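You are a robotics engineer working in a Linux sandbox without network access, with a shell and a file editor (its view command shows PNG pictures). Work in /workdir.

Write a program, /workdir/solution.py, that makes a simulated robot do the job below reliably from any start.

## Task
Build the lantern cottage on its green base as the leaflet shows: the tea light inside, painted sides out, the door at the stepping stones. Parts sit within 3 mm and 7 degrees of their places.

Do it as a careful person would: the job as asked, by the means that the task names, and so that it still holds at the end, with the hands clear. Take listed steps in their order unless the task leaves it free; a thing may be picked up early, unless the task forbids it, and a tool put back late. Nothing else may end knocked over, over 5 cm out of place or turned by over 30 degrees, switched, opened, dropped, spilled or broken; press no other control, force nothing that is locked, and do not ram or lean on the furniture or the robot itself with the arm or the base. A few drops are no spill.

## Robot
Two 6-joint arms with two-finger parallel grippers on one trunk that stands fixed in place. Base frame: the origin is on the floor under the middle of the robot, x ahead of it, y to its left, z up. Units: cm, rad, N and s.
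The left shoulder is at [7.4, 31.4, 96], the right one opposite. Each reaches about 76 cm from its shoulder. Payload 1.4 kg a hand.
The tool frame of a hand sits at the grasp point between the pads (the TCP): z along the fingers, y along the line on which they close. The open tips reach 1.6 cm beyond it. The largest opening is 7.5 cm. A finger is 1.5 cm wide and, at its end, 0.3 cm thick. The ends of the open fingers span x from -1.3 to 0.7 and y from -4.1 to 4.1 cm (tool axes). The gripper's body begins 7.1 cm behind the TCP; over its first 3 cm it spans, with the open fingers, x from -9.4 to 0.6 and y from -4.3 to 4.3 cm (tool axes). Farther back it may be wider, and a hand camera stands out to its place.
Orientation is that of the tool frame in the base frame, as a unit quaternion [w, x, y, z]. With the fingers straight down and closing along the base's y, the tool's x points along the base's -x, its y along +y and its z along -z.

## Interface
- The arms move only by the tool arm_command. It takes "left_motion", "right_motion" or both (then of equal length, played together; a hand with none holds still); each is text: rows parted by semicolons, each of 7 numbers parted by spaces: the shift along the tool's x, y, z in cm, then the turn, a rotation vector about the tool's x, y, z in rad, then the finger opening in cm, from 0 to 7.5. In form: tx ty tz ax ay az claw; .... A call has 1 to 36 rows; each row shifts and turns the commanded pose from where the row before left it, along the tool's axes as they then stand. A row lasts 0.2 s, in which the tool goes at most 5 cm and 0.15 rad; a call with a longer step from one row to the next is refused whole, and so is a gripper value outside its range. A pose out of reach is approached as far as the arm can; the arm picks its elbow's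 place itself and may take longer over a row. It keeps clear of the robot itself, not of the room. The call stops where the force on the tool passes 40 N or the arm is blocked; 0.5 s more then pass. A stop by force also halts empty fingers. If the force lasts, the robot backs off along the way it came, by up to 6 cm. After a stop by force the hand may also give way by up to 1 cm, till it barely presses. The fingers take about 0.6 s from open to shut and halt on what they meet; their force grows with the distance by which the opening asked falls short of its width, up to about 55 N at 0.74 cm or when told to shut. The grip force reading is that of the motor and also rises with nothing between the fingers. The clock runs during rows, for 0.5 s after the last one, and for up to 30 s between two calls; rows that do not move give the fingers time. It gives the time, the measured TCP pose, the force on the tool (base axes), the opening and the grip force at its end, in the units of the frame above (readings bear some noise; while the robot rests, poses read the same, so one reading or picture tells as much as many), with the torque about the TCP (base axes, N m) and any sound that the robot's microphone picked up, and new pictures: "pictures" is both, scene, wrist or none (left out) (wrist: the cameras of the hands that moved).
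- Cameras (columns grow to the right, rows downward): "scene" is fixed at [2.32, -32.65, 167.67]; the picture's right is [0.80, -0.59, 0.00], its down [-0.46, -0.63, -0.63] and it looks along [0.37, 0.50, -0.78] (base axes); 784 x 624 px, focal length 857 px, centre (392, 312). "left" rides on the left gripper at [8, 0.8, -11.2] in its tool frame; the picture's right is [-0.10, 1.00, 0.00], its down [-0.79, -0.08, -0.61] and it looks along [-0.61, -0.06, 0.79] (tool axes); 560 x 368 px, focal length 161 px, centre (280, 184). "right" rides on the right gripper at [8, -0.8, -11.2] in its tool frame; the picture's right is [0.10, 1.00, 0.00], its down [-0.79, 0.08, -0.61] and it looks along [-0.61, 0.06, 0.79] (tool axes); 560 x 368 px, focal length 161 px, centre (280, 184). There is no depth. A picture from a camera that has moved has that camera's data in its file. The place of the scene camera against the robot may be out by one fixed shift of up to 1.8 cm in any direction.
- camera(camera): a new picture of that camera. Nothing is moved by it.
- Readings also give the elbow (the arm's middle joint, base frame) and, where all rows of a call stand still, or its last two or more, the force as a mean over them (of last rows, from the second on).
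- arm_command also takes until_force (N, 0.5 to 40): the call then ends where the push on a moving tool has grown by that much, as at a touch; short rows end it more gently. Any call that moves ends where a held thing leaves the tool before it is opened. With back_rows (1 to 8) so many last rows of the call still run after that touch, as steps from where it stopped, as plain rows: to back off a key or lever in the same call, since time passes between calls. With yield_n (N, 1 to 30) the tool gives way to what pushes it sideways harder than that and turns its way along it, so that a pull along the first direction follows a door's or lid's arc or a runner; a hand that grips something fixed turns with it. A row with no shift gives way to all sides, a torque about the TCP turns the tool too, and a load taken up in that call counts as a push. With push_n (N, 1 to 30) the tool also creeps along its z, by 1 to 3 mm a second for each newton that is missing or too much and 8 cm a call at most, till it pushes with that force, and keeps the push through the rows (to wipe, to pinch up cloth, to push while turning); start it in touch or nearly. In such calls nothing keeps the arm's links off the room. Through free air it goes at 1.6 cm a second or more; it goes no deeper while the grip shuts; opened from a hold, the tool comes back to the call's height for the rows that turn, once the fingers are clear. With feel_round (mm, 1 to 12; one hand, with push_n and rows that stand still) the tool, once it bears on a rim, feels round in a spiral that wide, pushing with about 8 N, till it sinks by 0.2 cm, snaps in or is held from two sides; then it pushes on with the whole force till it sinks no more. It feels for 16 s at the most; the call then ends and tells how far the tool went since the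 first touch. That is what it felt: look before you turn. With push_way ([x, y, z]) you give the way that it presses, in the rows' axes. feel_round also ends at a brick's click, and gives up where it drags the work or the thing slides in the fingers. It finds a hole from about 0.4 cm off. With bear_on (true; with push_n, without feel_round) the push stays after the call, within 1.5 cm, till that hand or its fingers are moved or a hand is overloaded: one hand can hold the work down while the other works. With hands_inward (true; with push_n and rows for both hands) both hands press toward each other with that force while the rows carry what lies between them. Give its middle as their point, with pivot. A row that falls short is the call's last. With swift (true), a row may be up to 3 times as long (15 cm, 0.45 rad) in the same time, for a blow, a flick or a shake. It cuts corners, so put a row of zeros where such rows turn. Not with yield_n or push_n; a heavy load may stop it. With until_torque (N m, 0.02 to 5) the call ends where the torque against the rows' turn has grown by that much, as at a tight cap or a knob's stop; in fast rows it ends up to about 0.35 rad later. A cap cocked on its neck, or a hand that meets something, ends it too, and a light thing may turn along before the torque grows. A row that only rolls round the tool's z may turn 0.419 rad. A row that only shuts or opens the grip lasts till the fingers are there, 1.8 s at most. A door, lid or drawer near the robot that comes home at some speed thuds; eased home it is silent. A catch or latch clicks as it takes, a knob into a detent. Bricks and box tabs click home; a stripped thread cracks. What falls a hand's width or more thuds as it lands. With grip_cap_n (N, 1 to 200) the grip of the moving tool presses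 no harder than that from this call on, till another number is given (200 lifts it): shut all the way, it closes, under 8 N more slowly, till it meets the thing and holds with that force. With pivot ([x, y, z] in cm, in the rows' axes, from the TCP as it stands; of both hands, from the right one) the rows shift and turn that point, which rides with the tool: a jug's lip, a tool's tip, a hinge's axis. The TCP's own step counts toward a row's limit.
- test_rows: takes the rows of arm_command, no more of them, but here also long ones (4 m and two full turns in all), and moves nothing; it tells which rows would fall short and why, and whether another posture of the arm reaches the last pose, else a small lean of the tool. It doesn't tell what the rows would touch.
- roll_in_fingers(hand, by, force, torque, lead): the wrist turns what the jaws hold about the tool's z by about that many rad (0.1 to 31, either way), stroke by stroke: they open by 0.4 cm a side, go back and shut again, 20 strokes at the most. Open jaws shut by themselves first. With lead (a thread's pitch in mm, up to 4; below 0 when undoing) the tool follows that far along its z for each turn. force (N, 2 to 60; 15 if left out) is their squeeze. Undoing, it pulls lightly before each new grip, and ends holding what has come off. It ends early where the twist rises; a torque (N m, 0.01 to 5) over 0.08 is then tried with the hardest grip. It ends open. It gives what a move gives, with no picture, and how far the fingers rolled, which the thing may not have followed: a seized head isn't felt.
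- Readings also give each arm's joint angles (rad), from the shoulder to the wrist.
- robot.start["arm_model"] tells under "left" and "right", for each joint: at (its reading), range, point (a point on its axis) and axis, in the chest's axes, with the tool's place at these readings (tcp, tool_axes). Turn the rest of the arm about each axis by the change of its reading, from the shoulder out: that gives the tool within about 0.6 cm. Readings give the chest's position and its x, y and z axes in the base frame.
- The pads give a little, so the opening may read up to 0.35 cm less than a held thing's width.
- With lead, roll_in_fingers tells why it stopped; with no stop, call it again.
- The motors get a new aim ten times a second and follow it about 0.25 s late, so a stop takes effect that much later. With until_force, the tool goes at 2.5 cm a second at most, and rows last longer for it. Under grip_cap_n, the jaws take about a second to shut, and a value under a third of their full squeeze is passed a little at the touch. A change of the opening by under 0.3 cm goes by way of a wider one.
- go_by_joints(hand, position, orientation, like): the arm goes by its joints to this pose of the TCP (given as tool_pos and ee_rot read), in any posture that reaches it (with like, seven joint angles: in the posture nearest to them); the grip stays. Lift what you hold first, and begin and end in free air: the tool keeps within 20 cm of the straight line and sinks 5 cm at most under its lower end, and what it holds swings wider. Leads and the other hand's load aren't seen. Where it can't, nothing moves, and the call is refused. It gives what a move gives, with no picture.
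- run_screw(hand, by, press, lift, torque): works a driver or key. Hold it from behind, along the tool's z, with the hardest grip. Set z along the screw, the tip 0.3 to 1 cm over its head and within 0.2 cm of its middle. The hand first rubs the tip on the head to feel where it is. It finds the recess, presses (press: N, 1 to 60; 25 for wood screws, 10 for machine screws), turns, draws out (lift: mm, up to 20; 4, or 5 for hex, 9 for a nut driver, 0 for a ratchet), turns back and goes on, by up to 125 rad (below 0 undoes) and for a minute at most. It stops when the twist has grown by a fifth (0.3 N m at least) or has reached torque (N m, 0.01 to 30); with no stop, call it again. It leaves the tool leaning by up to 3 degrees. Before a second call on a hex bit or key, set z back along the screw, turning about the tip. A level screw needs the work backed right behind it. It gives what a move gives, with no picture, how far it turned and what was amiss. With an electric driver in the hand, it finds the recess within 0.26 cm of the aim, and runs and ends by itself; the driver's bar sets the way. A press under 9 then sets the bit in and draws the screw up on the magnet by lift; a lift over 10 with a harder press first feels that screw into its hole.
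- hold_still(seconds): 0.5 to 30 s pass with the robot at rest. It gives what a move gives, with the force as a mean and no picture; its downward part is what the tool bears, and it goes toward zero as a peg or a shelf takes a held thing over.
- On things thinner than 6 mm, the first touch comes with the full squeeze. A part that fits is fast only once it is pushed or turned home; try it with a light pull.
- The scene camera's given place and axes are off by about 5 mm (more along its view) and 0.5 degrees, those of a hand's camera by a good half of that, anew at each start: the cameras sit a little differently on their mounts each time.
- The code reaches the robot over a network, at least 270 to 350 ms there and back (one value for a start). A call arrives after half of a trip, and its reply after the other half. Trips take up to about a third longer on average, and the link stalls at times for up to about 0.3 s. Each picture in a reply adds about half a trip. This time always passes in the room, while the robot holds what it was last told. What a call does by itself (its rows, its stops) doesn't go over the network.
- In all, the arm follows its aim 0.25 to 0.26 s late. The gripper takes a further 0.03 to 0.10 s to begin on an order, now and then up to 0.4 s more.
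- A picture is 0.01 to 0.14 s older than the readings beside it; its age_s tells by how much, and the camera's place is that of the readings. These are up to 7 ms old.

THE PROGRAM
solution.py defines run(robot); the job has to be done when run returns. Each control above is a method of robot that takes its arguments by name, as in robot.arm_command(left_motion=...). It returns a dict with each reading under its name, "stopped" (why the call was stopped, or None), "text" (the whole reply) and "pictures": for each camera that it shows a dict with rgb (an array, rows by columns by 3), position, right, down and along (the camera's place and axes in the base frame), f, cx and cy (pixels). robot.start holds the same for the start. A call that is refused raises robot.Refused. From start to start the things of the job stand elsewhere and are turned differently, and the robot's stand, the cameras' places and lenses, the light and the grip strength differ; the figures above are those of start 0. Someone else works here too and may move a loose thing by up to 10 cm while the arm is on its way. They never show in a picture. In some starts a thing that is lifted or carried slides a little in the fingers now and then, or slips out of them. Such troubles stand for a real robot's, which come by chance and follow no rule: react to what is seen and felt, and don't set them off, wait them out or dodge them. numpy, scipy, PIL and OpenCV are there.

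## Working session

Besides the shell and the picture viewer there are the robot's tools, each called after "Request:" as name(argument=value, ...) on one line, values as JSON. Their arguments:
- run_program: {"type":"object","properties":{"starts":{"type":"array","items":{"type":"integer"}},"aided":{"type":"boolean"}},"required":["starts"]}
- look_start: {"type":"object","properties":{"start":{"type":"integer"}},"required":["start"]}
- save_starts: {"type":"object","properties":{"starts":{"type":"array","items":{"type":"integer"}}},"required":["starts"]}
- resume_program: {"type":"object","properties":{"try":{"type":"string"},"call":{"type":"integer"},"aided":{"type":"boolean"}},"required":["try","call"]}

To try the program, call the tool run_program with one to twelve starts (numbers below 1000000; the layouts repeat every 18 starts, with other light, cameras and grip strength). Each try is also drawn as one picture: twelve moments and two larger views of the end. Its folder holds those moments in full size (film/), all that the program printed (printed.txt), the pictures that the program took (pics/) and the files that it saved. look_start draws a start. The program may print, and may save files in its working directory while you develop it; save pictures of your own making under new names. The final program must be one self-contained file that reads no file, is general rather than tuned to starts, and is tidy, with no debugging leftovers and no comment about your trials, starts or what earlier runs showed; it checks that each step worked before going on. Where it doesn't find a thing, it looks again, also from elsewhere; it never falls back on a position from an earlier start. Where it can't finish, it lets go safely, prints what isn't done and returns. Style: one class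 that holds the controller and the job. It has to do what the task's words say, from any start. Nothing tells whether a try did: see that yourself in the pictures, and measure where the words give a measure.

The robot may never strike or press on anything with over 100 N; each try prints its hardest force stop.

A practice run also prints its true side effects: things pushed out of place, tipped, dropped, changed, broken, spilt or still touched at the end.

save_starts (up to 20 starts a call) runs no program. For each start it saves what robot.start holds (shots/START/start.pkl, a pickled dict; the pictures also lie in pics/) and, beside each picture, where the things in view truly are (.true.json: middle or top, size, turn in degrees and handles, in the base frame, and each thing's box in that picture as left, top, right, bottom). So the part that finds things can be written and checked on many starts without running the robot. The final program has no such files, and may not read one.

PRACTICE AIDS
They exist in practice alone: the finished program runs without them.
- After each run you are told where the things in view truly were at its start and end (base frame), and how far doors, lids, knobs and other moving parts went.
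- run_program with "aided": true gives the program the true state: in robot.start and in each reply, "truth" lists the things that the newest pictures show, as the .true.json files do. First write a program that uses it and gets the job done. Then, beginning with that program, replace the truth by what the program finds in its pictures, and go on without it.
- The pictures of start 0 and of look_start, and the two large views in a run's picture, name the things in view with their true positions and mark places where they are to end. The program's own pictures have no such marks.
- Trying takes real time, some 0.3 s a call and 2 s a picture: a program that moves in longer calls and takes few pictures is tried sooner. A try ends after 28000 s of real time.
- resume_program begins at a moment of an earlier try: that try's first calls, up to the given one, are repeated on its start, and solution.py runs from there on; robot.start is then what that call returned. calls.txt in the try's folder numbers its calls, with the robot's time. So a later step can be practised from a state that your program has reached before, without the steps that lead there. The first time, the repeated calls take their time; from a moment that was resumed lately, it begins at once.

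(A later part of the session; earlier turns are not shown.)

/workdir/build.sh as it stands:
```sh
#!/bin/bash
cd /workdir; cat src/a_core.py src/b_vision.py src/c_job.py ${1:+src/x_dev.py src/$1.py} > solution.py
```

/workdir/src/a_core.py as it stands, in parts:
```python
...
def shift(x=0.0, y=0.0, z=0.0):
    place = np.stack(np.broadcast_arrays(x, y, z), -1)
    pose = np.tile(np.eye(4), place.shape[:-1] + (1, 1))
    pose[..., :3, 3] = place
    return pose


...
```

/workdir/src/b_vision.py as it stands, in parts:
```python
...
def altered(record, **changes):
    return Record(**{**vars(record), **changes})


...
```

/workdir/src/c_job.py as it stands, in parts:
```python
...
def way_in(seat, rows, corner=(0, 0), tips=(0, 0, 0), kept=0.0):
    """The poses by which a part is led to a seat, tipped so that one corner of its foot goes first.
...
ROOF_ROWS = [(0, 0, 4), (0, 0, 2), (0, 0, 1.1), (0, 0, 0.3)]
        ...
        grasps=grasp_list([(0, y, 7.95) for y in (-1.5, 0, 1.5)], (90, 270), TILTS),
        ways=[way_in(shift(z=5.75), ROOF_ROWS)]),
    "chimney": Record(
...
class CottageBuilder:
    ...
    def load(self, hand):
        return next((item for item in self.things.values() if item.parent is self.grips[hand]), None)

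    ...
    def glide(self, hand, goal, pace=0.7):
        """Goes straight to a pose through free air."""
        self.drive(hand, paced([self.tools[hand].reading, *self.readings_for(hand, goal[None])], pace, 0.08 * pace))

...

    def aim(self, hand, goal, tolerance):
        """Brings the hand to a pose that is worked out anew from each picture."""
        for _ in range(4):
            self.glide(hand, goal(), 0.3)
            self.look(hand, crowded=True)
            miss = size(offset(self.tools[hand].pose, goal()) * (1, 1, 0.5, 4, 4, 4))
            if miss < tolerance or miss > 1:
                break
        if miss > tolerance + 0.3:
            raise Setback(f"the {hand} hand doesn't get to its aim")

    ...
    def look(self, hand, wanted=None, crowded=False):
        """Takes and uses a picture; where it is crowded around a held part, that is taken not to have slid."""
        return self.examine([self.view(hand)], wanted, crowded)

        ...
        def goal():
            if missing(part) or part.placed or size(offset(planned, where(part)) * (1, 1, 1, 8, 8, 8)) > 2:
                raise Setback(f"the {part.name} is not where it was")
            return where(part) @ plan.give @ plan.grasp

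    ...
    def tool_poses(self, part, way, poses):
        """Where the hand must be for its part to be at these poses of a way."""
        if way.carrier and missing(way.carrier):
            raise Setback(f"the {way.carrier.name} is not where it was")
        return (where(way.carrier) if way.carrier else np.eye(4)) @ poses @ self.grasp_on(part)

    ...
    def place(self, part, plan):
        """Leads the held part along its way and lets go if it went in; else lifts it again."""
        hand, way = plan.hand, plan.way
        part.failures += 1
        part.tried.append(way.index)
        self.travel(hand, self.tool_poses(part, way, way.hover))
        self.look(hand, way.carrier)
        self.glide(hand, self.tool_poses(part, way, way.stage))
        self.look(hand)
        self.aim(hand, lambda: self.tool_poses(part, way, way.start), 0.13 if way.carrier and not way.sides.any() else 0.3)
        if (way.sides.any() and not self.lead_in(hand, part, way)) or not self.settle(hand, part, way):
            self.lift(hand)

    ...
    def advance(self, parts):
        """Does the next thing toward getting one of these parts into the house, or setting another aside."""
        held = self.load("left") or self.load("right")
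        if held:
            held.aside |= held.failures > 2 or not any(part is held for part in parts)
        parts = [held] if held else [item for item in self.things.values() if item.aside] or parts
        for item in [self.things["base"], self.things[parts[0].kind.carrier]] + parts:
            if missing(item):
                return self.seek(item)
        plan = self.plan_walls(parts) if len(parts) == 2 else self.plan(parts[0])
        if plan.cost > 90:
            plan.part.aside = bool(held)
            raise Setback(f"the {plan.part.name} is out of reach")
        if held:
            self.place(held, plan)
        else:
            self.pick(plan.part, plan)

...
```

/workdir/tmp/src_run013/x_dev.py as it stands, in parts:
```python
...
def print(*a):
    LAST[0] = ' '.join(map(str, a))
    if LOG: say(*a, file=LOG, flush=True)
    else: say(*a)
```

```bash
cd /workdir && python tmp/v.py 013_start6 106 127 rlt | cut -c1-150 | grep -v "^ *[0-9]* c[0-9]* *$" | head -50; python tmp/v.py 013_start3 125 130 rl | cut -c1-150
```

```text
 106 c240 l[.06 .06 .04 0.3 0.1 0.1]
   fresh [0.07 0.00 0.02 0.00 -0.06 0.00]
 107 c243 l[.04 .06 .57 0.3 -0.1 -0.2]
   width 1.37
PLACE roof left way 0 c243
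 108 c246 r[-.36 1.0 3.5 1.2 0.3 0.7] l[.22 -.42 .26 -1.4 -0.3 -0.2]
 109 c248 r[-.29 .46 1.7 0.8 1.0 -0.1] l[.14 -.28 .39 -1.0 -0.8 0.1]
 110 c250 r[.06 .04 1.0 0.6 0.1 0.1] l[-.07 .05 .02 -0.4 -0.1 -0.2]
 111 c252 r[.03 -.02 1.0 -0.5 -0.6 0.2] l[.05 -.10 -1.2 0.5 0.5 -0.3]
   sunk False
  T (52.7 8.7 85 -4 1 80.4 89.6)
   SLID [-0.08 0.00 0.42 0.00 0.84 0.00]
 112 c254 r[.23 -.13 4.1 -0.9 -0.4 0.2] l[-.11 -.01 .03 0.0 0.2 0.1]
RESULT roof held
  T (52.8 8.7 88.4 -4 1 83.8 93.0)
PLACE roof left way 0 c254
 113 c256 r[-.04 .07 4.2 -0.1 0.1 0.0] l[-.01 -.01 -.16 0.1 -0.2 0.2]
 114 c258 r[-.16 .04 1.6 0.4 0.3 0.1] l[.10 .01 .38 -0.4 -0.2 -0.2]
 115 c260 r[-.10 -.21 1.2 -0.4 0.2 -0.1] l[.06 -.08 -.03 0.3 -0.1 -0.0]
 116 c262 r[.05 -.06 1.1 -0.1 -0.2 -0.1] l[-.05 .03 -.07 0.1 0.3 0.0]
 117 c264 r[.04 -.07 .70 -0.2 -0.4 0.3] l[.00 .12 -.94 0.2 0.3 -0.2]
   sunk False
  T (52.7 8.7 84.9 -4 0 80.4 89.5)
 118 c266 r[.21 -.07 4.3 -0.3 0.0 -0.0] l[.04 .04 -.16 -0.0 0.1 0.2]
RESULT roof held
  T (52.7 8.7 88.6 -4 1 84 93.1)
PLACE roof left way 0 c266
 119 c268 r[-.09 -.03 3.8 -0.2 0.3 0.2] l[-.05 .05 .20 0.2 -0.3 -0.1]
 120 c270 r[.04 .07 1.9 0.0 -0.1 -0.1] l[-.09 -.18 .19 -0.1 -0.0 -0.2]
 121 c272 r[-.09 -.13 .92 -0.3 0.1 0.4] l[.07 .10 .18 0.3 -0.1 -0.1]
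 122 c274 r[-.02 -.02 1.3 0.0 -0.0 -0.1] l[.02 -.00 -.25 -0.1 0.1 -0.0]
 123 c276 r[.03 -.16 .71 -0.4 -0.3 -0.0] l[-.00 .10 -.94 0.4 0.2 0.1]
   sunk False
  T (52.6 8.6 85 -4 0 80.4 89.5)
 124 c278 r[.18 -.28 4.2 -0.6 0.1 -0.2] l[.04 .19 -.05 0.3 0.1 0.2]
RESULT roof held
  T (52.6 8.5 88.5 -4 1 83.9 93.0)
PLACE roof left way None c278
   STOPPED stopped in row 9 (left hand): the held thing left the tool; the commanded pose is now the measured one
Setback: the roof slipped out of the fingers.
   find roof (13,) {} merit 81 at [47.23 43.82 73.94] moved [-1.03 -0.96 -0.06 0.30 -0.06 -165.36]
 125 c283 l[-.06 -.13 .98 -1.4 -0.5 -0.4]
PICK roof left c283
 126 c285 l[.04 -.24 .40 -0.8 -0.3 -0.1]
 127 c287 l[.33 -.28 .38 -0.4 -0.3 -0.1]
 125 c284 r[.11 -.12 1.2 -1.1 -0.9 0.0] l[.19 -.09 .77 -0.8 -1.1 0.2]
 126 c286 r[.06 -.00 .39 0.1 -0.4 1.0] l[-.04 -.08 .58 -0.0 -0.2 -0.3]
 127 c288 r[.11 -.06 .84 -0.3 -0.1 -1.0] l[.11 -.14 .28 -0.5 -0.1 0.1]
 128 c290 r[.04 -.06 .72 0.0 0.0 0.5] l[.07 -.02 .31 -0.1 0.0 -0.2]
 129 c292 r[.10 .05 1.3 0.1 -0.1 -0.3] l[.07 -.01 -.11 0.1 -0.1 -0.1]
 130 c294 r[.05 .25 .77 0.8 0.1 0.3] l[-.01 .26 -1.0 0.7 0.3 0.3]
   sunk False
   find base (13,) {} merit 38 at [54.49 -3.53 74.17] moved [0.10 -0.14 0.17 -1.33 -0.85 -0.10]
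```

```bash
cd /workdir && python - <<'E'
p='src/c_job.py'; s=open(p).read()
s=s.replace("ways=[way_in(shift(z=5.75), ROOF_ROWS)]),","ways=[altered(way_in(shift(0, y, 5.75), ROOF_ROWS), cost=10 * abs(y)) for y in (0, -0.1, 0.1)]),")
s=s.replace('''    def aim(self, hand, goal, tolerance):
        """Brings the hand to a pose that is worked out anew from each picture."""
        for _ in range(4):
            self.glide(hand, goal(), 0.3)
            self.look(hand, crowded=True)
''','''    def aim(self, hand, goal, tolerance, crowded=True):
        """Brings the hand to a pose that is worked out anew from each picture."""
        for _ in range(4):
            self.glide(hand, goal(), 0.3 if crowded else 0.7)
            self.look(hand, crowded=crowded)
''')
s=s.replace("            if miss < tolerance or miss > 1:\n","            if miss < tolerance or (crowded and miss > 1):\n")
s=s.replace('''        self.glide(hand, self.tool_poses(part, way, way.stage))
        self.look(hand)
''','''        self.aim(hand, lambda: self.tool_poses(part, way, way.stage), 0.35, crowded=False)
''')
s=s.replace("held.failures > 2 or","held.failures > 3 or")
open(p,'w').write(s)
E
./build.sh e5; python -c "import solution"
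```

```text
(no output)
```

Request:
run_program(starts=[8,9,10,11,12,13,14,15,16,17,25,18], aided=true)

```text
start 8: the program ran to its end; ended at 480 s after 227 calls; force stops 0; side effects: none; picture: runs/014_start8/film.png
truly, at the start (base frame, cm): cottage base middle [47.6, 10.0, 76.1], turned -171.0 degrees; door gable middle [59.8, 31.6, 80.0], turned -88.0 degrees; cottage wall middle [52.8, 31.3, 77.7], turned -88.0 degrees; window gable middle [53.0, -8.3, 80.0], turned -96.0 degrees; cottage wall middle [46.1, -7.6, 77.7], turned -96.0 degrees; cottage roof middle [42.3, 36.6, 78.5], turned 14.0 degrees; chimney middle [60.6, 5.5, 75.4], turned 121.0 degrees; electric tea light middle [36.3, -7.0, 75.8], turned 100.0 degrees; slotted stand middle [49.5, -8.0, 74.8], turned -96.0 degrees; slotted stand middle [56.3, 31.4, 74.8], turned -88.0 degrees
truly, at the end (base frame, cm): cottage base middle [47.6, 10.0, 76.1], turned -171.0 degrees; door gable middle [49.2, 13.4, 80.5], turned -171.0 degrees; window gable middle [50.5, 4.7, 80.5], turned 9.0 degrees; cottage wall middle [46.0, 8.4, 78.2], turned -81.0 degrees; cottage roof middle [49.9, 9.0, 84.3], turned -171.0 degrees; chimney middle [50.4, 5.4, 89.0], turned 97.0 degrees; slotted stand middle [56.2, 31.4, 74.8], turned -88.0 degrees; slotted stand middle [49.5, -7.8, 74.8], turned -95.0 degrees
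The cottage is built. C T ok | TL high high ok | WG ok | SW ok | FW ok | DG ok | R ok wall 868 cpu 92

start 9: the program ran to its end; ended at 422 s after 206 calls; force stops 0; side effects: none; picture: runs/014_start9/film.png
truly, at the start (base frame, cm): cottage base middle [53.0, 2.0, 76.1], turned -87.0 degrees; door gable middle [62.2, 26.3, 80.0], turned -71.0 degrees; cottage wall middle [55.6, 24.0, 77.7], turned -71.0 degrees; window gable middle [55.8, -17.0, 80.0], turned -79.0 degrees; cottage wall middle [48.9, -18.3, 77.7], turned -79.0 degrees; cottage roof middle [43.0, 28.6, 78.5], turned 164.0 degrees; chimney middle [36.5, -7.5, 75.4], turned 118.0 degrees; electric tea light middle [64.2, -29.7, 75.8], turned -64.0 degrees; slotted stand middle [58.9, 25.2, 74.8], turned -71.0 degrees; slotted stand middle [52.3, -17.6, 74.8], turned -79.0 degrees
truly, at the end (base frame, cm): cottage base middle [53.1, 2.0, 76.1], turned -87.0 degrees; door gable middle [49.8, 3.8, 80.5], turned -87.0 degrees; cottage wall middle [54.4, 0.2, 78.2], turned 3.0 degrees; window gable middle [58.6, 4.2, 80.5], turned 93.0 degrees; cottage roof middle [54.3, 4.0, 84.3], turned -88.0 degrees; chimney middle [57.9, 4.2, 89.1], turned -178.0 degrees; slotted stand middle [52.3, -17.7, 74.8], turned -79.0 degrees; slotted stand middle [59.0, 25.2, 74.8], turned -70.0 degrees
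truly, parts that move: door lever turns from 0 (shut) to 40 (open) degrees: -0 at the start, -0 to -0 on the way, -0 at the end
The cottage is built. TL ok | WG T ~ ok | SW ok | FW ok | DG ok | R ok | C ok wall 769 cpu 94

start 10: the program ran to its end; ended at 538 s after 262 calls; force stops 0; side effects: none; picture: runs/014_start10/film.png
truly, at the start (base frame, cm): cottage base middle [45.4, 2.5, 76.1], turned 100.0 degrees; door gable middle [55.3, 21.4, 80.0], turned -83.0 degrees; cottage wall middle [48.3, 20.6, 77.7], turned -83.0 degrees; window gable middle [53.7, -20.4, 80.0], turned -84.0 degrees; cottage wall middle [46.7, -21.1, 77.7], turned -84.0 degrees; cottage roof middle [41.9, 37.8, 78.5], turned -62.0 degrees; chimney middle [57.5, -10.0, 75.4], turned 174.0 degrees; electric tea light middle [37.2, -19.4, 75.8], turned 150.0 degrees; slotted stand middle [51.8, 21.0, 74.8], turned -83.0 degrees; slotted stand middle [50.2, -20.7, 74.8], turned -84.0 degrees
truly, at the end (base frame, cm): cottage base middle [45.4, 2.5, 76.1], turned 100.0 degrees; door gable middle [48.9, 1.1, 80.5], turned 100.0 degrees; cottage wall middle [43.8, 4.0, 78.2], turned -170.0 degrees; window gable middle [40.2, -0.4, 80.5], turned -81.0 degrees; cottage wall middle [45.1, -3.5, 78.2], turned 10.0 degrees; cottage roof middle [44.4, 0.3, 84.3], turned -80.0 degrees; chimney middle [41.1, -0.1, 89.1], turned -170.0 degrees; slotted stand middle [50.1, -20.8, 74.8], turned -84.0 degrees; slotted stand middle [51.8, 21.0, 74.8], turned -84.0 degrees
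truly, parts that move: door lever turns from 0 (shut) to 40 (open) degrees: -0 at the start, -0 to -0 on the way, -0 at the end
The cottage is built. TL ok | WG ok | FW ok | SW ok | DG T ok | R T T ok | ! the roof is not where it was. | C high ok wall 898 cpu 101

start 11: the program ran to its end; ended at 438 s after 215 calls; force stops 0; side effects: none; picture: runs/014_start11/film.png
truly, at the start (base frame, cm): cottage base middle [48.2, 17.7, 76.1], turned -85.0 degrees; door gable middle [53.5, 34.9, 80.0], turned -102.0 degrees; cottage wall middle [46.7, 36.4, 77.7], turned -102.0 degrees; window gable middle [52.9, -3.1, 80.0], turned -106.0 degrees; cottage wall middle [46.2, -1.2, 77.7], turned -106.0 degrees; cottage roof middle [32.6, 37.1, 78.5], turned -15.0 degrees; chimney middle [36.4, 2.1, 75.4], turned -142.0 degrees; electric tea light middle [27.5, 22.4, 75.8], turned -146.0 degrees; slotted stand middle [49.5, -2.2, 74.8], turned -106.0 degrees; slotted stand middle [50.1, 35.6, 74.8], turned -102.0 degrees
truly, at the end (base frame, cm): cottage base middle [48.2, 17.7, 76.1], turned -85.0 degrees; door gable middle [53.6, 34.9, 80.0], turned -102.0 degrees; cottage wall middle [49.0, 23.6, 78.2], turned -175.0 degrees; window gable middle [53.7, 20.2, 80.5], turned 95.0 degrees; cottage wall middle [47.0, -1.9, 77.7], turned -108.0 degrees; cottage roof middle [38.0, 42.0, 78.5], turned -15.0 degrees; chimney middle [36.4, 2.1, 75.4], turned -142.0 degrees; electric tea light middle [49.3, 19.8, 77.0], turned 159.0 degrees; slotted stand middle [50.2, 35.6, 74.8], turned -102.0 degrees
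truly, parts that move: door lever turns from 0 (shut) to 40 (open) degrees: -0 at the start, -0 to -0 on the way, -0 at the end
Not in place: first wall, door gable, roof, chimney. TL ok | ! the window gable is not where it was. the first wall is not where it was. the first wall is not where it was. the first wall is not where it was. the first wall is not where it was. the first wall is not where it was. the first wall is not where it was. the first wall is not where it was. the first wall is not where it was. the first wall is not where it was. the first wall is not where it was. the first wall is not where it was. the first wall is not where it was. the first wall is no wall 729 cpu 99

start 12: the program ran to its end; ended at 460 s after 202 calls; force stops 0; side effects: none; picture: runs/014_start12/film.png
truly, at the start (base frame, cm): cottage base middle [43.5, 14.9, 76.1], turned 178.0 degrees; door gable middle [55.8, 35.4, 80.0], turned -70.0 degrees; cottage wall middle [49.2, 33.0, 77.7], turned -70.0 degrees; window gable middle [54.0, -11.5, 80.0], turned -83.0 degrees; cottage wall middle [47.1, -12.4, 77.7], turned -83.0 degrees; cottage roof middle [44.5, 52.9, 78.5], turned -105.0 degrees; chimney middle [34.9, 1.3, 75.4], turned 60.0 degrees; electric tea light middle [39.1, -8.6, 75.8], turned 16.0 degrees; door lever middle [8.9, 67.2, 102.1], turned to -0.0 degrees (shut 0.0, open 40.0); slotted stand middle [50.5, -12.0, 74.8], turned -83.0 degrees; slotted stand middle [52.5, 34.2, 74.8], turned -70.0 degrees
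truly, at the end (base frame, cm): cottage base middle [43.5, 14.9, 76.1], turned 178.0 degrees; door gable middle [45.7, 18.0, 80.5], turned 178.0 degrees; window gable middle [45.3, 9.2, 80.5], turned -2.0 degrees; cottage wall middle [41.6, 13.7, 78.2], turned -92.0 degrees; cottage roof middle [45.5, 13.7, 84.3], turned 178.0 degrees; chimney middle [45.5, 10.2, 89.0], turned -1.0 degrees; slotted stand middle [52.5, 34.2, 74.8], turned -70.0 degrees; slotted stand middle [50.5, -11.8, 74.8], turned -83.0 degrees
truly, parts that move: door lever turns from 0 (shut) to 40 (open) degrees: -0 at the start, -0 to -0 on the way, -0 at the end
The cottage is built. TL ok | WG ok | SW ok | ! the first wall is not where it was. the first wall is not where it was. the roof is not where it was. | FW ok | DG ok | R ok | C ok wall 731 cpu 83

start 13: the program ran to its end; ended at 579 s after 302 calls; force stops 0; side effects: none; picture: runs/014_start13/film.png
truly, at the start (base frame, cm): cottage base middle [53.6, 11.3, 76.1], turned -87.0 degrees; door gable middle [56.2, 34.3, 80.0], turned -97.0 degrees; cottage wall middle [49.2, 35.1, 77.7], turned -97.0 degrees; window gable middle [59.3, -10.9, 80.0], turned -91.0 degrees; cottage wall middle [52.3, -10.8, 77.7], turned -91.0 degrees; cottage roof middle [37.9, 45.0, 78.5], turned -161.0 degrees; chimney middle [37.4, 3.2, 75.4], turned -25.0 degrees; electric tea light middle [41.1, -15.1, 75.8], turned -125.0 degrees; slotted stand middle [52.7, 34.7, 74.8], turned -97.0 degrees
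truly, at the end (base frame, cm): cottage base middle [53.6, 11.3, 76.1], turned -87.0 degrees; door gable middle [50.3, 13.2, 80.5], turned -87.0 degrees; window gable middle [59.1, 13.6, 80.5], turned 93.0 degrees; cottage wall middle [55.0, 9.5, 78.2], turned 3.0 degrees; cottage roof middle [54.8, 13.4, 84.3], turned -87.0 degrees; chimney middle [58.4, 13.6, 89.1], turned 94.0 degrees; slotted stand middle [52.6, 34.7, 74.8], turned -96.0 degrees
truly, parts that move: door lever turns from 0 (shut) to 40 (open) degrees: -0 at the start, -0 to -0 on the way, -0 at the end
solution.py:650: RuntimeWarning: Mean of empty slice.
  return gain(moves[:, None] + points, paints).sum(-1) * (1 + gain(moves[:, None] + around, -1).mean(-1))
  ret = um.true_divide(
The cottage is built. TL ok | ! the right hand doesn't get to its aim. the right hand doesn't get to its aim. the right hand doesn't get to its aim. the right hand doesn't get to its aim. | WG ~ ~ ~ T ~ high x high ok | SW ok | FW ok | DG ok | R ok | C ok wall 998 cpu 115

start 14: the program ran to its end; ended at 439 s after 205 calls; force stops 0; side effects: none; picture: runs/014_start14/film.png
truly, at the start (base frame, cm): cottage base middle [48.6, 9.4, 76.1], turned 176.0 degrees; door gable middle [53.5, 28.4, 80.0], turned -113.0 degrees; cottage wall middle [47.1, 31.1, 77.7], turned -113.0 degrees; window gable middle [55.9, -10.6, 80.0], turned -110.0 degrees; cottage wall middle [49.3, -8.3, 77.7], turned -110.0 degrees; cottage roof middle [59.0, 48.4, 78.5], turned -69.0 degrees; chimney middle [35.5, -8.8, 75.4], turned 39.0 degrees; electric tea light middle [43.9, -24.6, 75.8], turned 18.0 degrees; door lever middle [13.9, 62.2, 102.1], turned to -0.0 degrees (shut 0.0, open 40.0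); slotted stand middle [52.6, -9.4, 74.8], turned -110.0 degrees; slotted stand middle [50.3, 29.8, 74.8], turned -113.0 degrees; door middle [-15.0, 62.2, 99.9], turned to 0.0 degrees (shut 0.0, open 100.0)
truly, at the end (base frame, cm): cottage base middle [48.6, 9.4, 76.1], turned 176.0 degrees; door gable middle [50.9, 12.4, 80.5], turned 176.0 degrees; window gable middle [50.2, 3.6, 80.5], turned -4.0 degrees; cottage wall middle [46.8, 8.3, 78.2], turned -94.0 degrees; cottage roof middle [50.6, 8.2, 84.3], turned 176.0 degrees; chimney middle [50.3, 4.6, 89.0], turned 86.0 degrees; door lever middle [13.9, 62.2, 102.1], turned to -0.0 degrees (shut 0.0, open 40.0); slotted stand middle [50.2, 29.8, 74.8], turned -113.0 degrees; slotted stand middle [52.0, -9.4, 74.8], turned -110.0 degrees
truly, parts that move: door lever turns from 0 (shut) to 40 (open) degrees: -0 at the start, -0 to -0 on the way, -0 at the end; door turns from 0 (shut) to 100 (open) degrees: 0 at the start, 0 to 0 on the way, 0 at the end
The cottage is built. TL ok | WG ~ T ok | SW ok | FW ok | DG ok | R ok | C ok wall 783 cpu 86

start 15: the program ran to its end; ended at 404 s after 197 calls; force stops 0; side effects: none; picture: runs/014_start15/film.png
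truly, at the start (base frame, cm): cottage base middle [43.6, -5.8, 76.1], turned 89.0 degrees; door gable middle [57.1, 10.8, 80.0], turned -89.0 degrees; cottage wall middle [50.1, 10.7, 77.7], turned -89.0 degrees; window gable middle [56.2, -24.8, 80.0], turned -91.0 degrees; cottage wall middle [49.2, -24.6, 77.7], turned -91.0 degrees; cottage roof middle [39.2, 17.6, 78.5], turned -155.0 degrees; chimney middle [38.0, -19.5, 75.4], turned 6.0 degrees; electric tea light middle [31.3, -30.6, 75.8], turned -68.0 degrees; slotted stand middle [52.7, -24.7, 74.8], turned -91.0 degrees; slotted stand middle [53.6, 10.7, 74.8], turned -89.0 degrees
truly, at the end (base frame, cm): cottage base middle [43.6, -5.8, 76.1], turned 89.0 degrees; door gable middle [46.7, -7.8, 80.5], turned 89.0 degrees; cottage wall middle [42.2, -11.6, 78.2], turned -1.0 degrees; window gable middle [37.9, -7.7, 80.5], turned -91.0 degrees; cottage wall middle [42.4, -3.9, 78.2], turned 179.0 degrees; cottage roof middle [42.4, -7.7, 84.3], turned 89.0 degrees; chimney middle [38.9, -7.6, 89.0], turned -2.0 degrees; electric tea light middle [42.3, -7.9, 77.0], turned -68.0 degrees; slotted stand middle [52.7, -24.7, 74.8], turned -91.0 degrees; slotted stand middle [53.5, 10.7, 74.8], turned -90.0 degrees
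truly, parts that move: door lever turns from 0 (shut) to 40 (open) degrees: -0 at the start, -0 to -0 on the way, -0 at the end
The cottage is built. TL ok | WG ok | FW ok | SW ok | DG T ok | R ~ ok | C ok wall 720 cpu 83

start 16: the program ran to its end; ended at 565 s after 286 calls; force stops 0; side effects: none; picture: runs/014_start16/film.png
truly, at the start (base frame, cm): cottage base middle [48.6, 5.3, 76.1], turned -23.0 degrees; door gable middle [55.3, 27.0, 80.0], turned -95.0 degrees; cottage wall middle [48.4, 27.6, 77.7], turned -95.0 degrees; window gable middle [56.4, -17.2, 80.0], turned -118.0 degrees; cottage wall middle [50.2, -13.9, 77.7], turned -118.0 degrees; cottage roof middle [38.6, 42.7, 78.5], turned -36.0 degrees; chimney middle [40.6, -11.3, 75.4], turned 26.0 degrees; electric tea light middle [31.9, -2.6, 75.8], turned -119.0 degrees; slotted stand middle [51.8, 27.3, 74.8], turned -95.0 degrees
truly, at the end (base frame, cm): cottage base middle [48.6, 5.3, 76.1], turned -24.0 degrees; door gable middle [45.6, 3.2, 80.5], turned -24.0 degrees; window gable middle [49.1, 11.3, 80.5], turned 156.0 degrees; cottage wall middle [43.8, 8.8, 78.2], turned -114.0 degrees; cottage roof middle [47.3, 7.1, 84.3], turned -24.0 degrees; chimney middle [48.8, 10.3, 89.0], turned 67.0 degrees; door lever middle [8.9, 62.2, 102.1], turned to -0.0 degrees (shut 0.0, open 40.0); slotted stand middle [51.7, 27.3, 74.8], turned -95.0 degrees; slotted stand middle [52.7, -15.4, 74.8], turned -116.0 degrees
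truly, parts that move: door lever turns from 0 (shut) to 40 (open) degrees: -0 at the start, -0 to -0 on the way, -0 at the end
The cottage is built. TL ok | WG ~ ok UNSEATED ok | FW ok | SW ~ ok | DG ok | ! the roof slipped out of the fingers. | R high high high high T high ok | C ok wall 953 cpu 117

start 17: the program ran to its end; ended at 454 s after 251 calls; force stops 1, the hardest at 40 N; side effects: lc back is still touched; picture: runs/014_start17/film.png
truly, at the start (base frame, cm): cottage base middle [44.3, 15.1, 76.1], turned 94.0 degrees; door gable middle [61.0, 39.9, 80.0], turned -90.0 degrees; cottage wall middle [54.0, 40.0, 77.7], turned -90.0 degrees; window gable middle [59.4, -4.3, 80.0], turned -96.0 degrees; cottage wall middle [52.5, -3.6, 77.7], turned -96.0 degrees; cottage roof middle [53.1, 56.5, 78.5], turned 176.0 degrees; chimney middle [40.3, -13.8, 75.4], turned 5.0 degrees; electric tea light middle [39.6, -3.7, 75.8], turned 119.0 degrees; door lever middle [13.9, 72.2, 102.1], turned to -0.0 degrees (shut 0.0, open 40.0); slotted stand middle [56.0, -4.0, 74.8], turned -96.0 degrees; slotted stand middle [57.5, 40.0, 74.8], turned -90.0 degrees; door middle [-15.0, 72.2, 99.9], turned to 0.0 degrees (shut 0.0, open 100.0)
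truly, at the end (base frame, cm): cottage base middle [44.3, 15.1, 76.1], turned 94.0 degrees; door gable middle [61.0, 39.9, 80.0], turned -90.0 degrees; cottage wall middle [54.0, 40.0, 77.7], turned -90.0 degrees; window gable middle [21.2, -35.1, 93.5], turned -13.0 degrees; cottage wall middle [52.2, -3.6, 77.7], turned -96.0 degrees; cottage roof middle [53.1, 56.5, 78.5], turned 176.0 degrees; chimney middle [39.6, -14.9, 75.4], turned 6.0 degrees; electric tea light middle [43.4, 13.1, 77.0], turned 31.0 degrees; door lever middle [13.9, 72.2, 102.1], turned to -0.0 degrees (shut 0.0, open 40.0); slotted stand middle [57.5, 40.0, 74.8], turned -90.0 degrees
truly, parts that move: door lever turns from 0 (shut) to 40 (open) degrees: -0 at the start, -0 to -0 on the way, -0 at the end; door turns from 0 (shut) to 100 (open) degrees: 0 at the start, 0 to 0 on the way, 0 at the end
Not in place: window gable, first wall, second wall, door gable, roof, chimney. TL ok | ! the right hand doesn't get to its aim. the right hand doesn't get to its aim. the right hand doesn't get to its aim. the right hand doesn't get to its aim. the right hand doesn't get to its aim. the right hand doesn't get to its aim. the right hand doesn't get to its aim. the right hand doesn't get to its aim. the right hand doesn't get to its aim. the right hand doesn't get to its aim. the right hand doesn't get to its aim. the right arm didn't get through. the right hand doesn't get  wall 849 cpu 107

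start 25: the program ran to its end; ended at 514 s after 229 calls; force stops 0; side effects: none; picture: runs/014_start25/film.png
truly, at the start (base frame, cm): cottage base middle [49.2, 4.1, 76.1], turned 91.0 degrees; door gable middle [51.7, 23.2, 80.0], turned -89.0 degrees; cottage wall middle [44.7, 23.1, 77.7], turned -89.0 degrees; window gable middle [54.8, -16.4, 80.0], turned -100.0 degrees; cottage wall middle [47.9, -15.2, 77.7], turned -100.0 degrees; cottage roof middle [37.2, 39.8, 78.5], turned 138.0 degrees; chimney middle [48.9, -30.6, 75.4], turned -91.0 degrees; electric tea light middle [34.4, -9.9, 75.8], turned -36.0 degrees; slotted stand middle [48.2, 23.1, 74.8], turned -89.0 degrees; slotted stand middle [51.3, -15.8, 74.8], turned -100.0 degrees
truly, at the end (base frame, cm): cottage base middle [49.2, 4.1, 76.1], turned 91.0 degrees; door gable middle [52.4, 2.2, 80.5], turned 91.0 degrees; cottage wall middle [47.9, -1.8, 78.2], turned 1.0 degrees; window gable middle [43.5, 2.1, 80.5], turned -89.0 degrees; cottage roof middle [48.1, 2.1, 84.3], turned 91.0 degrees; chimney middle [44.6, 2.2, 89.0], turned 1.0 degrees; slotted stand middle [48.1, 23.1, 74.8], turned -89.0 degrees; slotted stand middle [51.5, -15.8, 74.8], turned -100.0 degrees
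truly, parts that move: door lever turns from 0 (shut) to 40 (open) degrees: -0 at the start, -0 to -0 on the way, -0 at the end
The cottage is built. TL ok | WG ok | SW ok | FW x ok | DG T ok | ! the door gable is not where it was. | R ok | C ok wall 881 cpu 102

start 18: the program ran to its end; ended at 417 s after 197 calls; force stops 0; side effects: none; picture: runs/014_start18/film.png
truly, at the start (base frame, cm): cottage base middle [44.3, 15.6, 76.1], turned 101.0 degrees; door gable middle [56.1, 36.3, 80.0], turned -80.0 degrees; cottage wall middle [49.2, 35.1, 77.7], turned -80.0 degrees; window gable middle [54.5, -2.1, 80.0], turned -87.0 degrees; cottage wall middle [47.5, -2.4, 77.7], turned -87.0 degrees; cottage roof middle [43.2, 53.2, 78.5], turned -67.0 degrees; chimney middle [62.2, -0.5, 75.4], turned 0.0 degrees; electric tea light middle [38.0, -7.1, 75.8], turned 29.0 degrees; slotted stand middle [52.6, 35.7, 74.8], turned -80.0 degrees; slotted stand middle [51.0, -2.2, 74.8], turned -87.0 degrees; leaflet middle [76.6, 27.7, 87.3], turned -93.0 degrees
truly, at the end (base frame, cm): cottage base middle [44.3, 15.6, 76.1], turned 101.0 degrees; door gable middle [47.9, 14.3, 80.5], turned 102.0 degrees; window gable middle [39.2, 12.6, 80.5], turned -79.0 degrees; cottage wall middle [44.2, 9.6, 78.2], turned 11.0 degrees; cottage roof middle [43.6, 13.5, 84.3], turned 101.0 degrees; chimney middle [40.1, 12.8, 89.0], turned 7.0 degrees; slotted stand middle [52.6, 35.7, 74.8], turned -80.0 degrees
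The cottage is built. TL ok | WG ok | SW ok | FW ok | DG ok | R T ok | C ok wall 714 cpu 75
```

View /workdir/runs/014_start10/film.png

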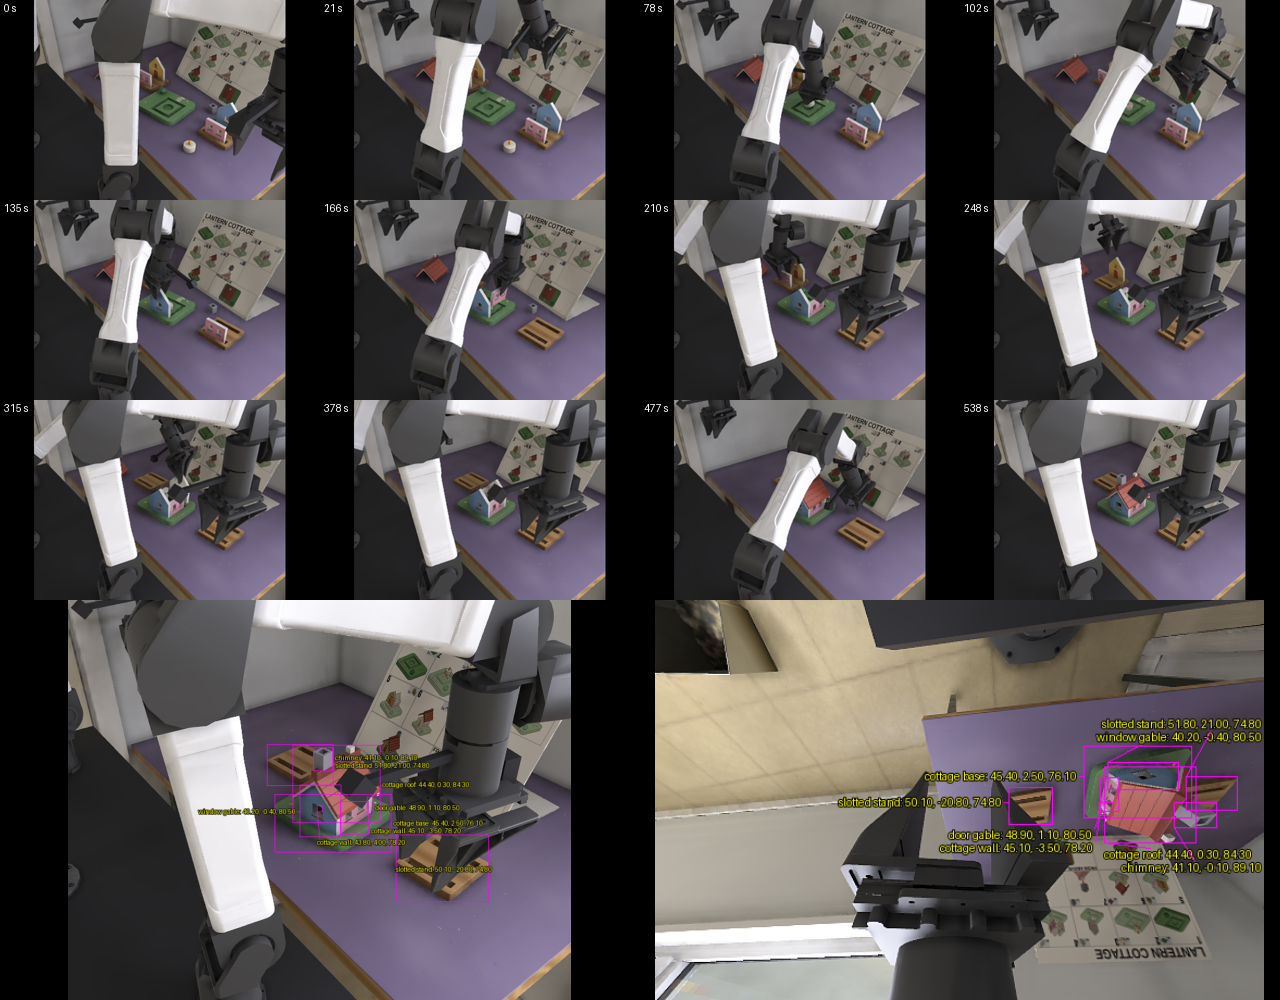

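```bash
cd /workdir; python tmp/v.py 014_start10 80 125 tL | cut -c1-150; python - <<'E'
import pickle
log=pickle.load(open('/workdir/runs/014_start10/log.pkl','rb'))
last=None
for i,(n,kw,r) in enumerate(log):
    for t in r.get('truth') or []:
        if 'roof' in t['name']:
            k=round(t['yaw']/15)
            if k!=last: print(i,t['centre'],t['yaw'],t.get('tilt'),t.get('size'))
            last=k
E
```

```text
   width 1.37
PLACE roof left way None c189
RESULT roof table
  T (38.3 33.1 78.5 -5 0 74 82.9)
PICK roof left c201
   fresh [-0.01 0.00 -0.02 0.00 -0.04 0.00]
   width 1.37
PLACE roof left way 0 c211
   sunk True
  T (44.5 0.3 84.3 -80 0 79.8 88.8)
RESULT roof seated
  T (44.4 0.3 84.3 -80 0 79.8 88.8)
PICK chimney right c224
   fresh [-0.06 0.00 0.01 0.00 0.17 0.00]
   width 2.23
PLACE chimney right way 13 c234
   caught True looks 1
   sunk False
  T (41.4 -0.4 89.1 -171 0 87.6 90.5)
RESULT chimney held
  T (41.4 -0.3 92.7 -171 1 91.3 94.1)
PLACE chimney right way 12 c247
   caught True looks 1
   sunk True
  T (41.1 -0.1 89.1 -170 1 87.6 90.5)
RESULT chimney seated
  T (41.1 -0.1 89.1 -170 0 87.7 90.5)
The cottage is built.
0 [41.9, 37.8, 78.5] -62.0 0 [10.8, 11.6, 8.9]
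167 [44.2, 39.0, 82.3] -163.0 0 [10.8, 11.6, 8.9]
190 [34.5, 36.3, 84.2] 32.0 12 [10.8, 11.6, 8.9]
191 [38.3, 33.2, 82.2] -4.0 0 [10.8, 11.6, 8.9]
212 [44.3, 0.7, 87.6] -80.0 1 [10.8, 11.6, 8.9]
```

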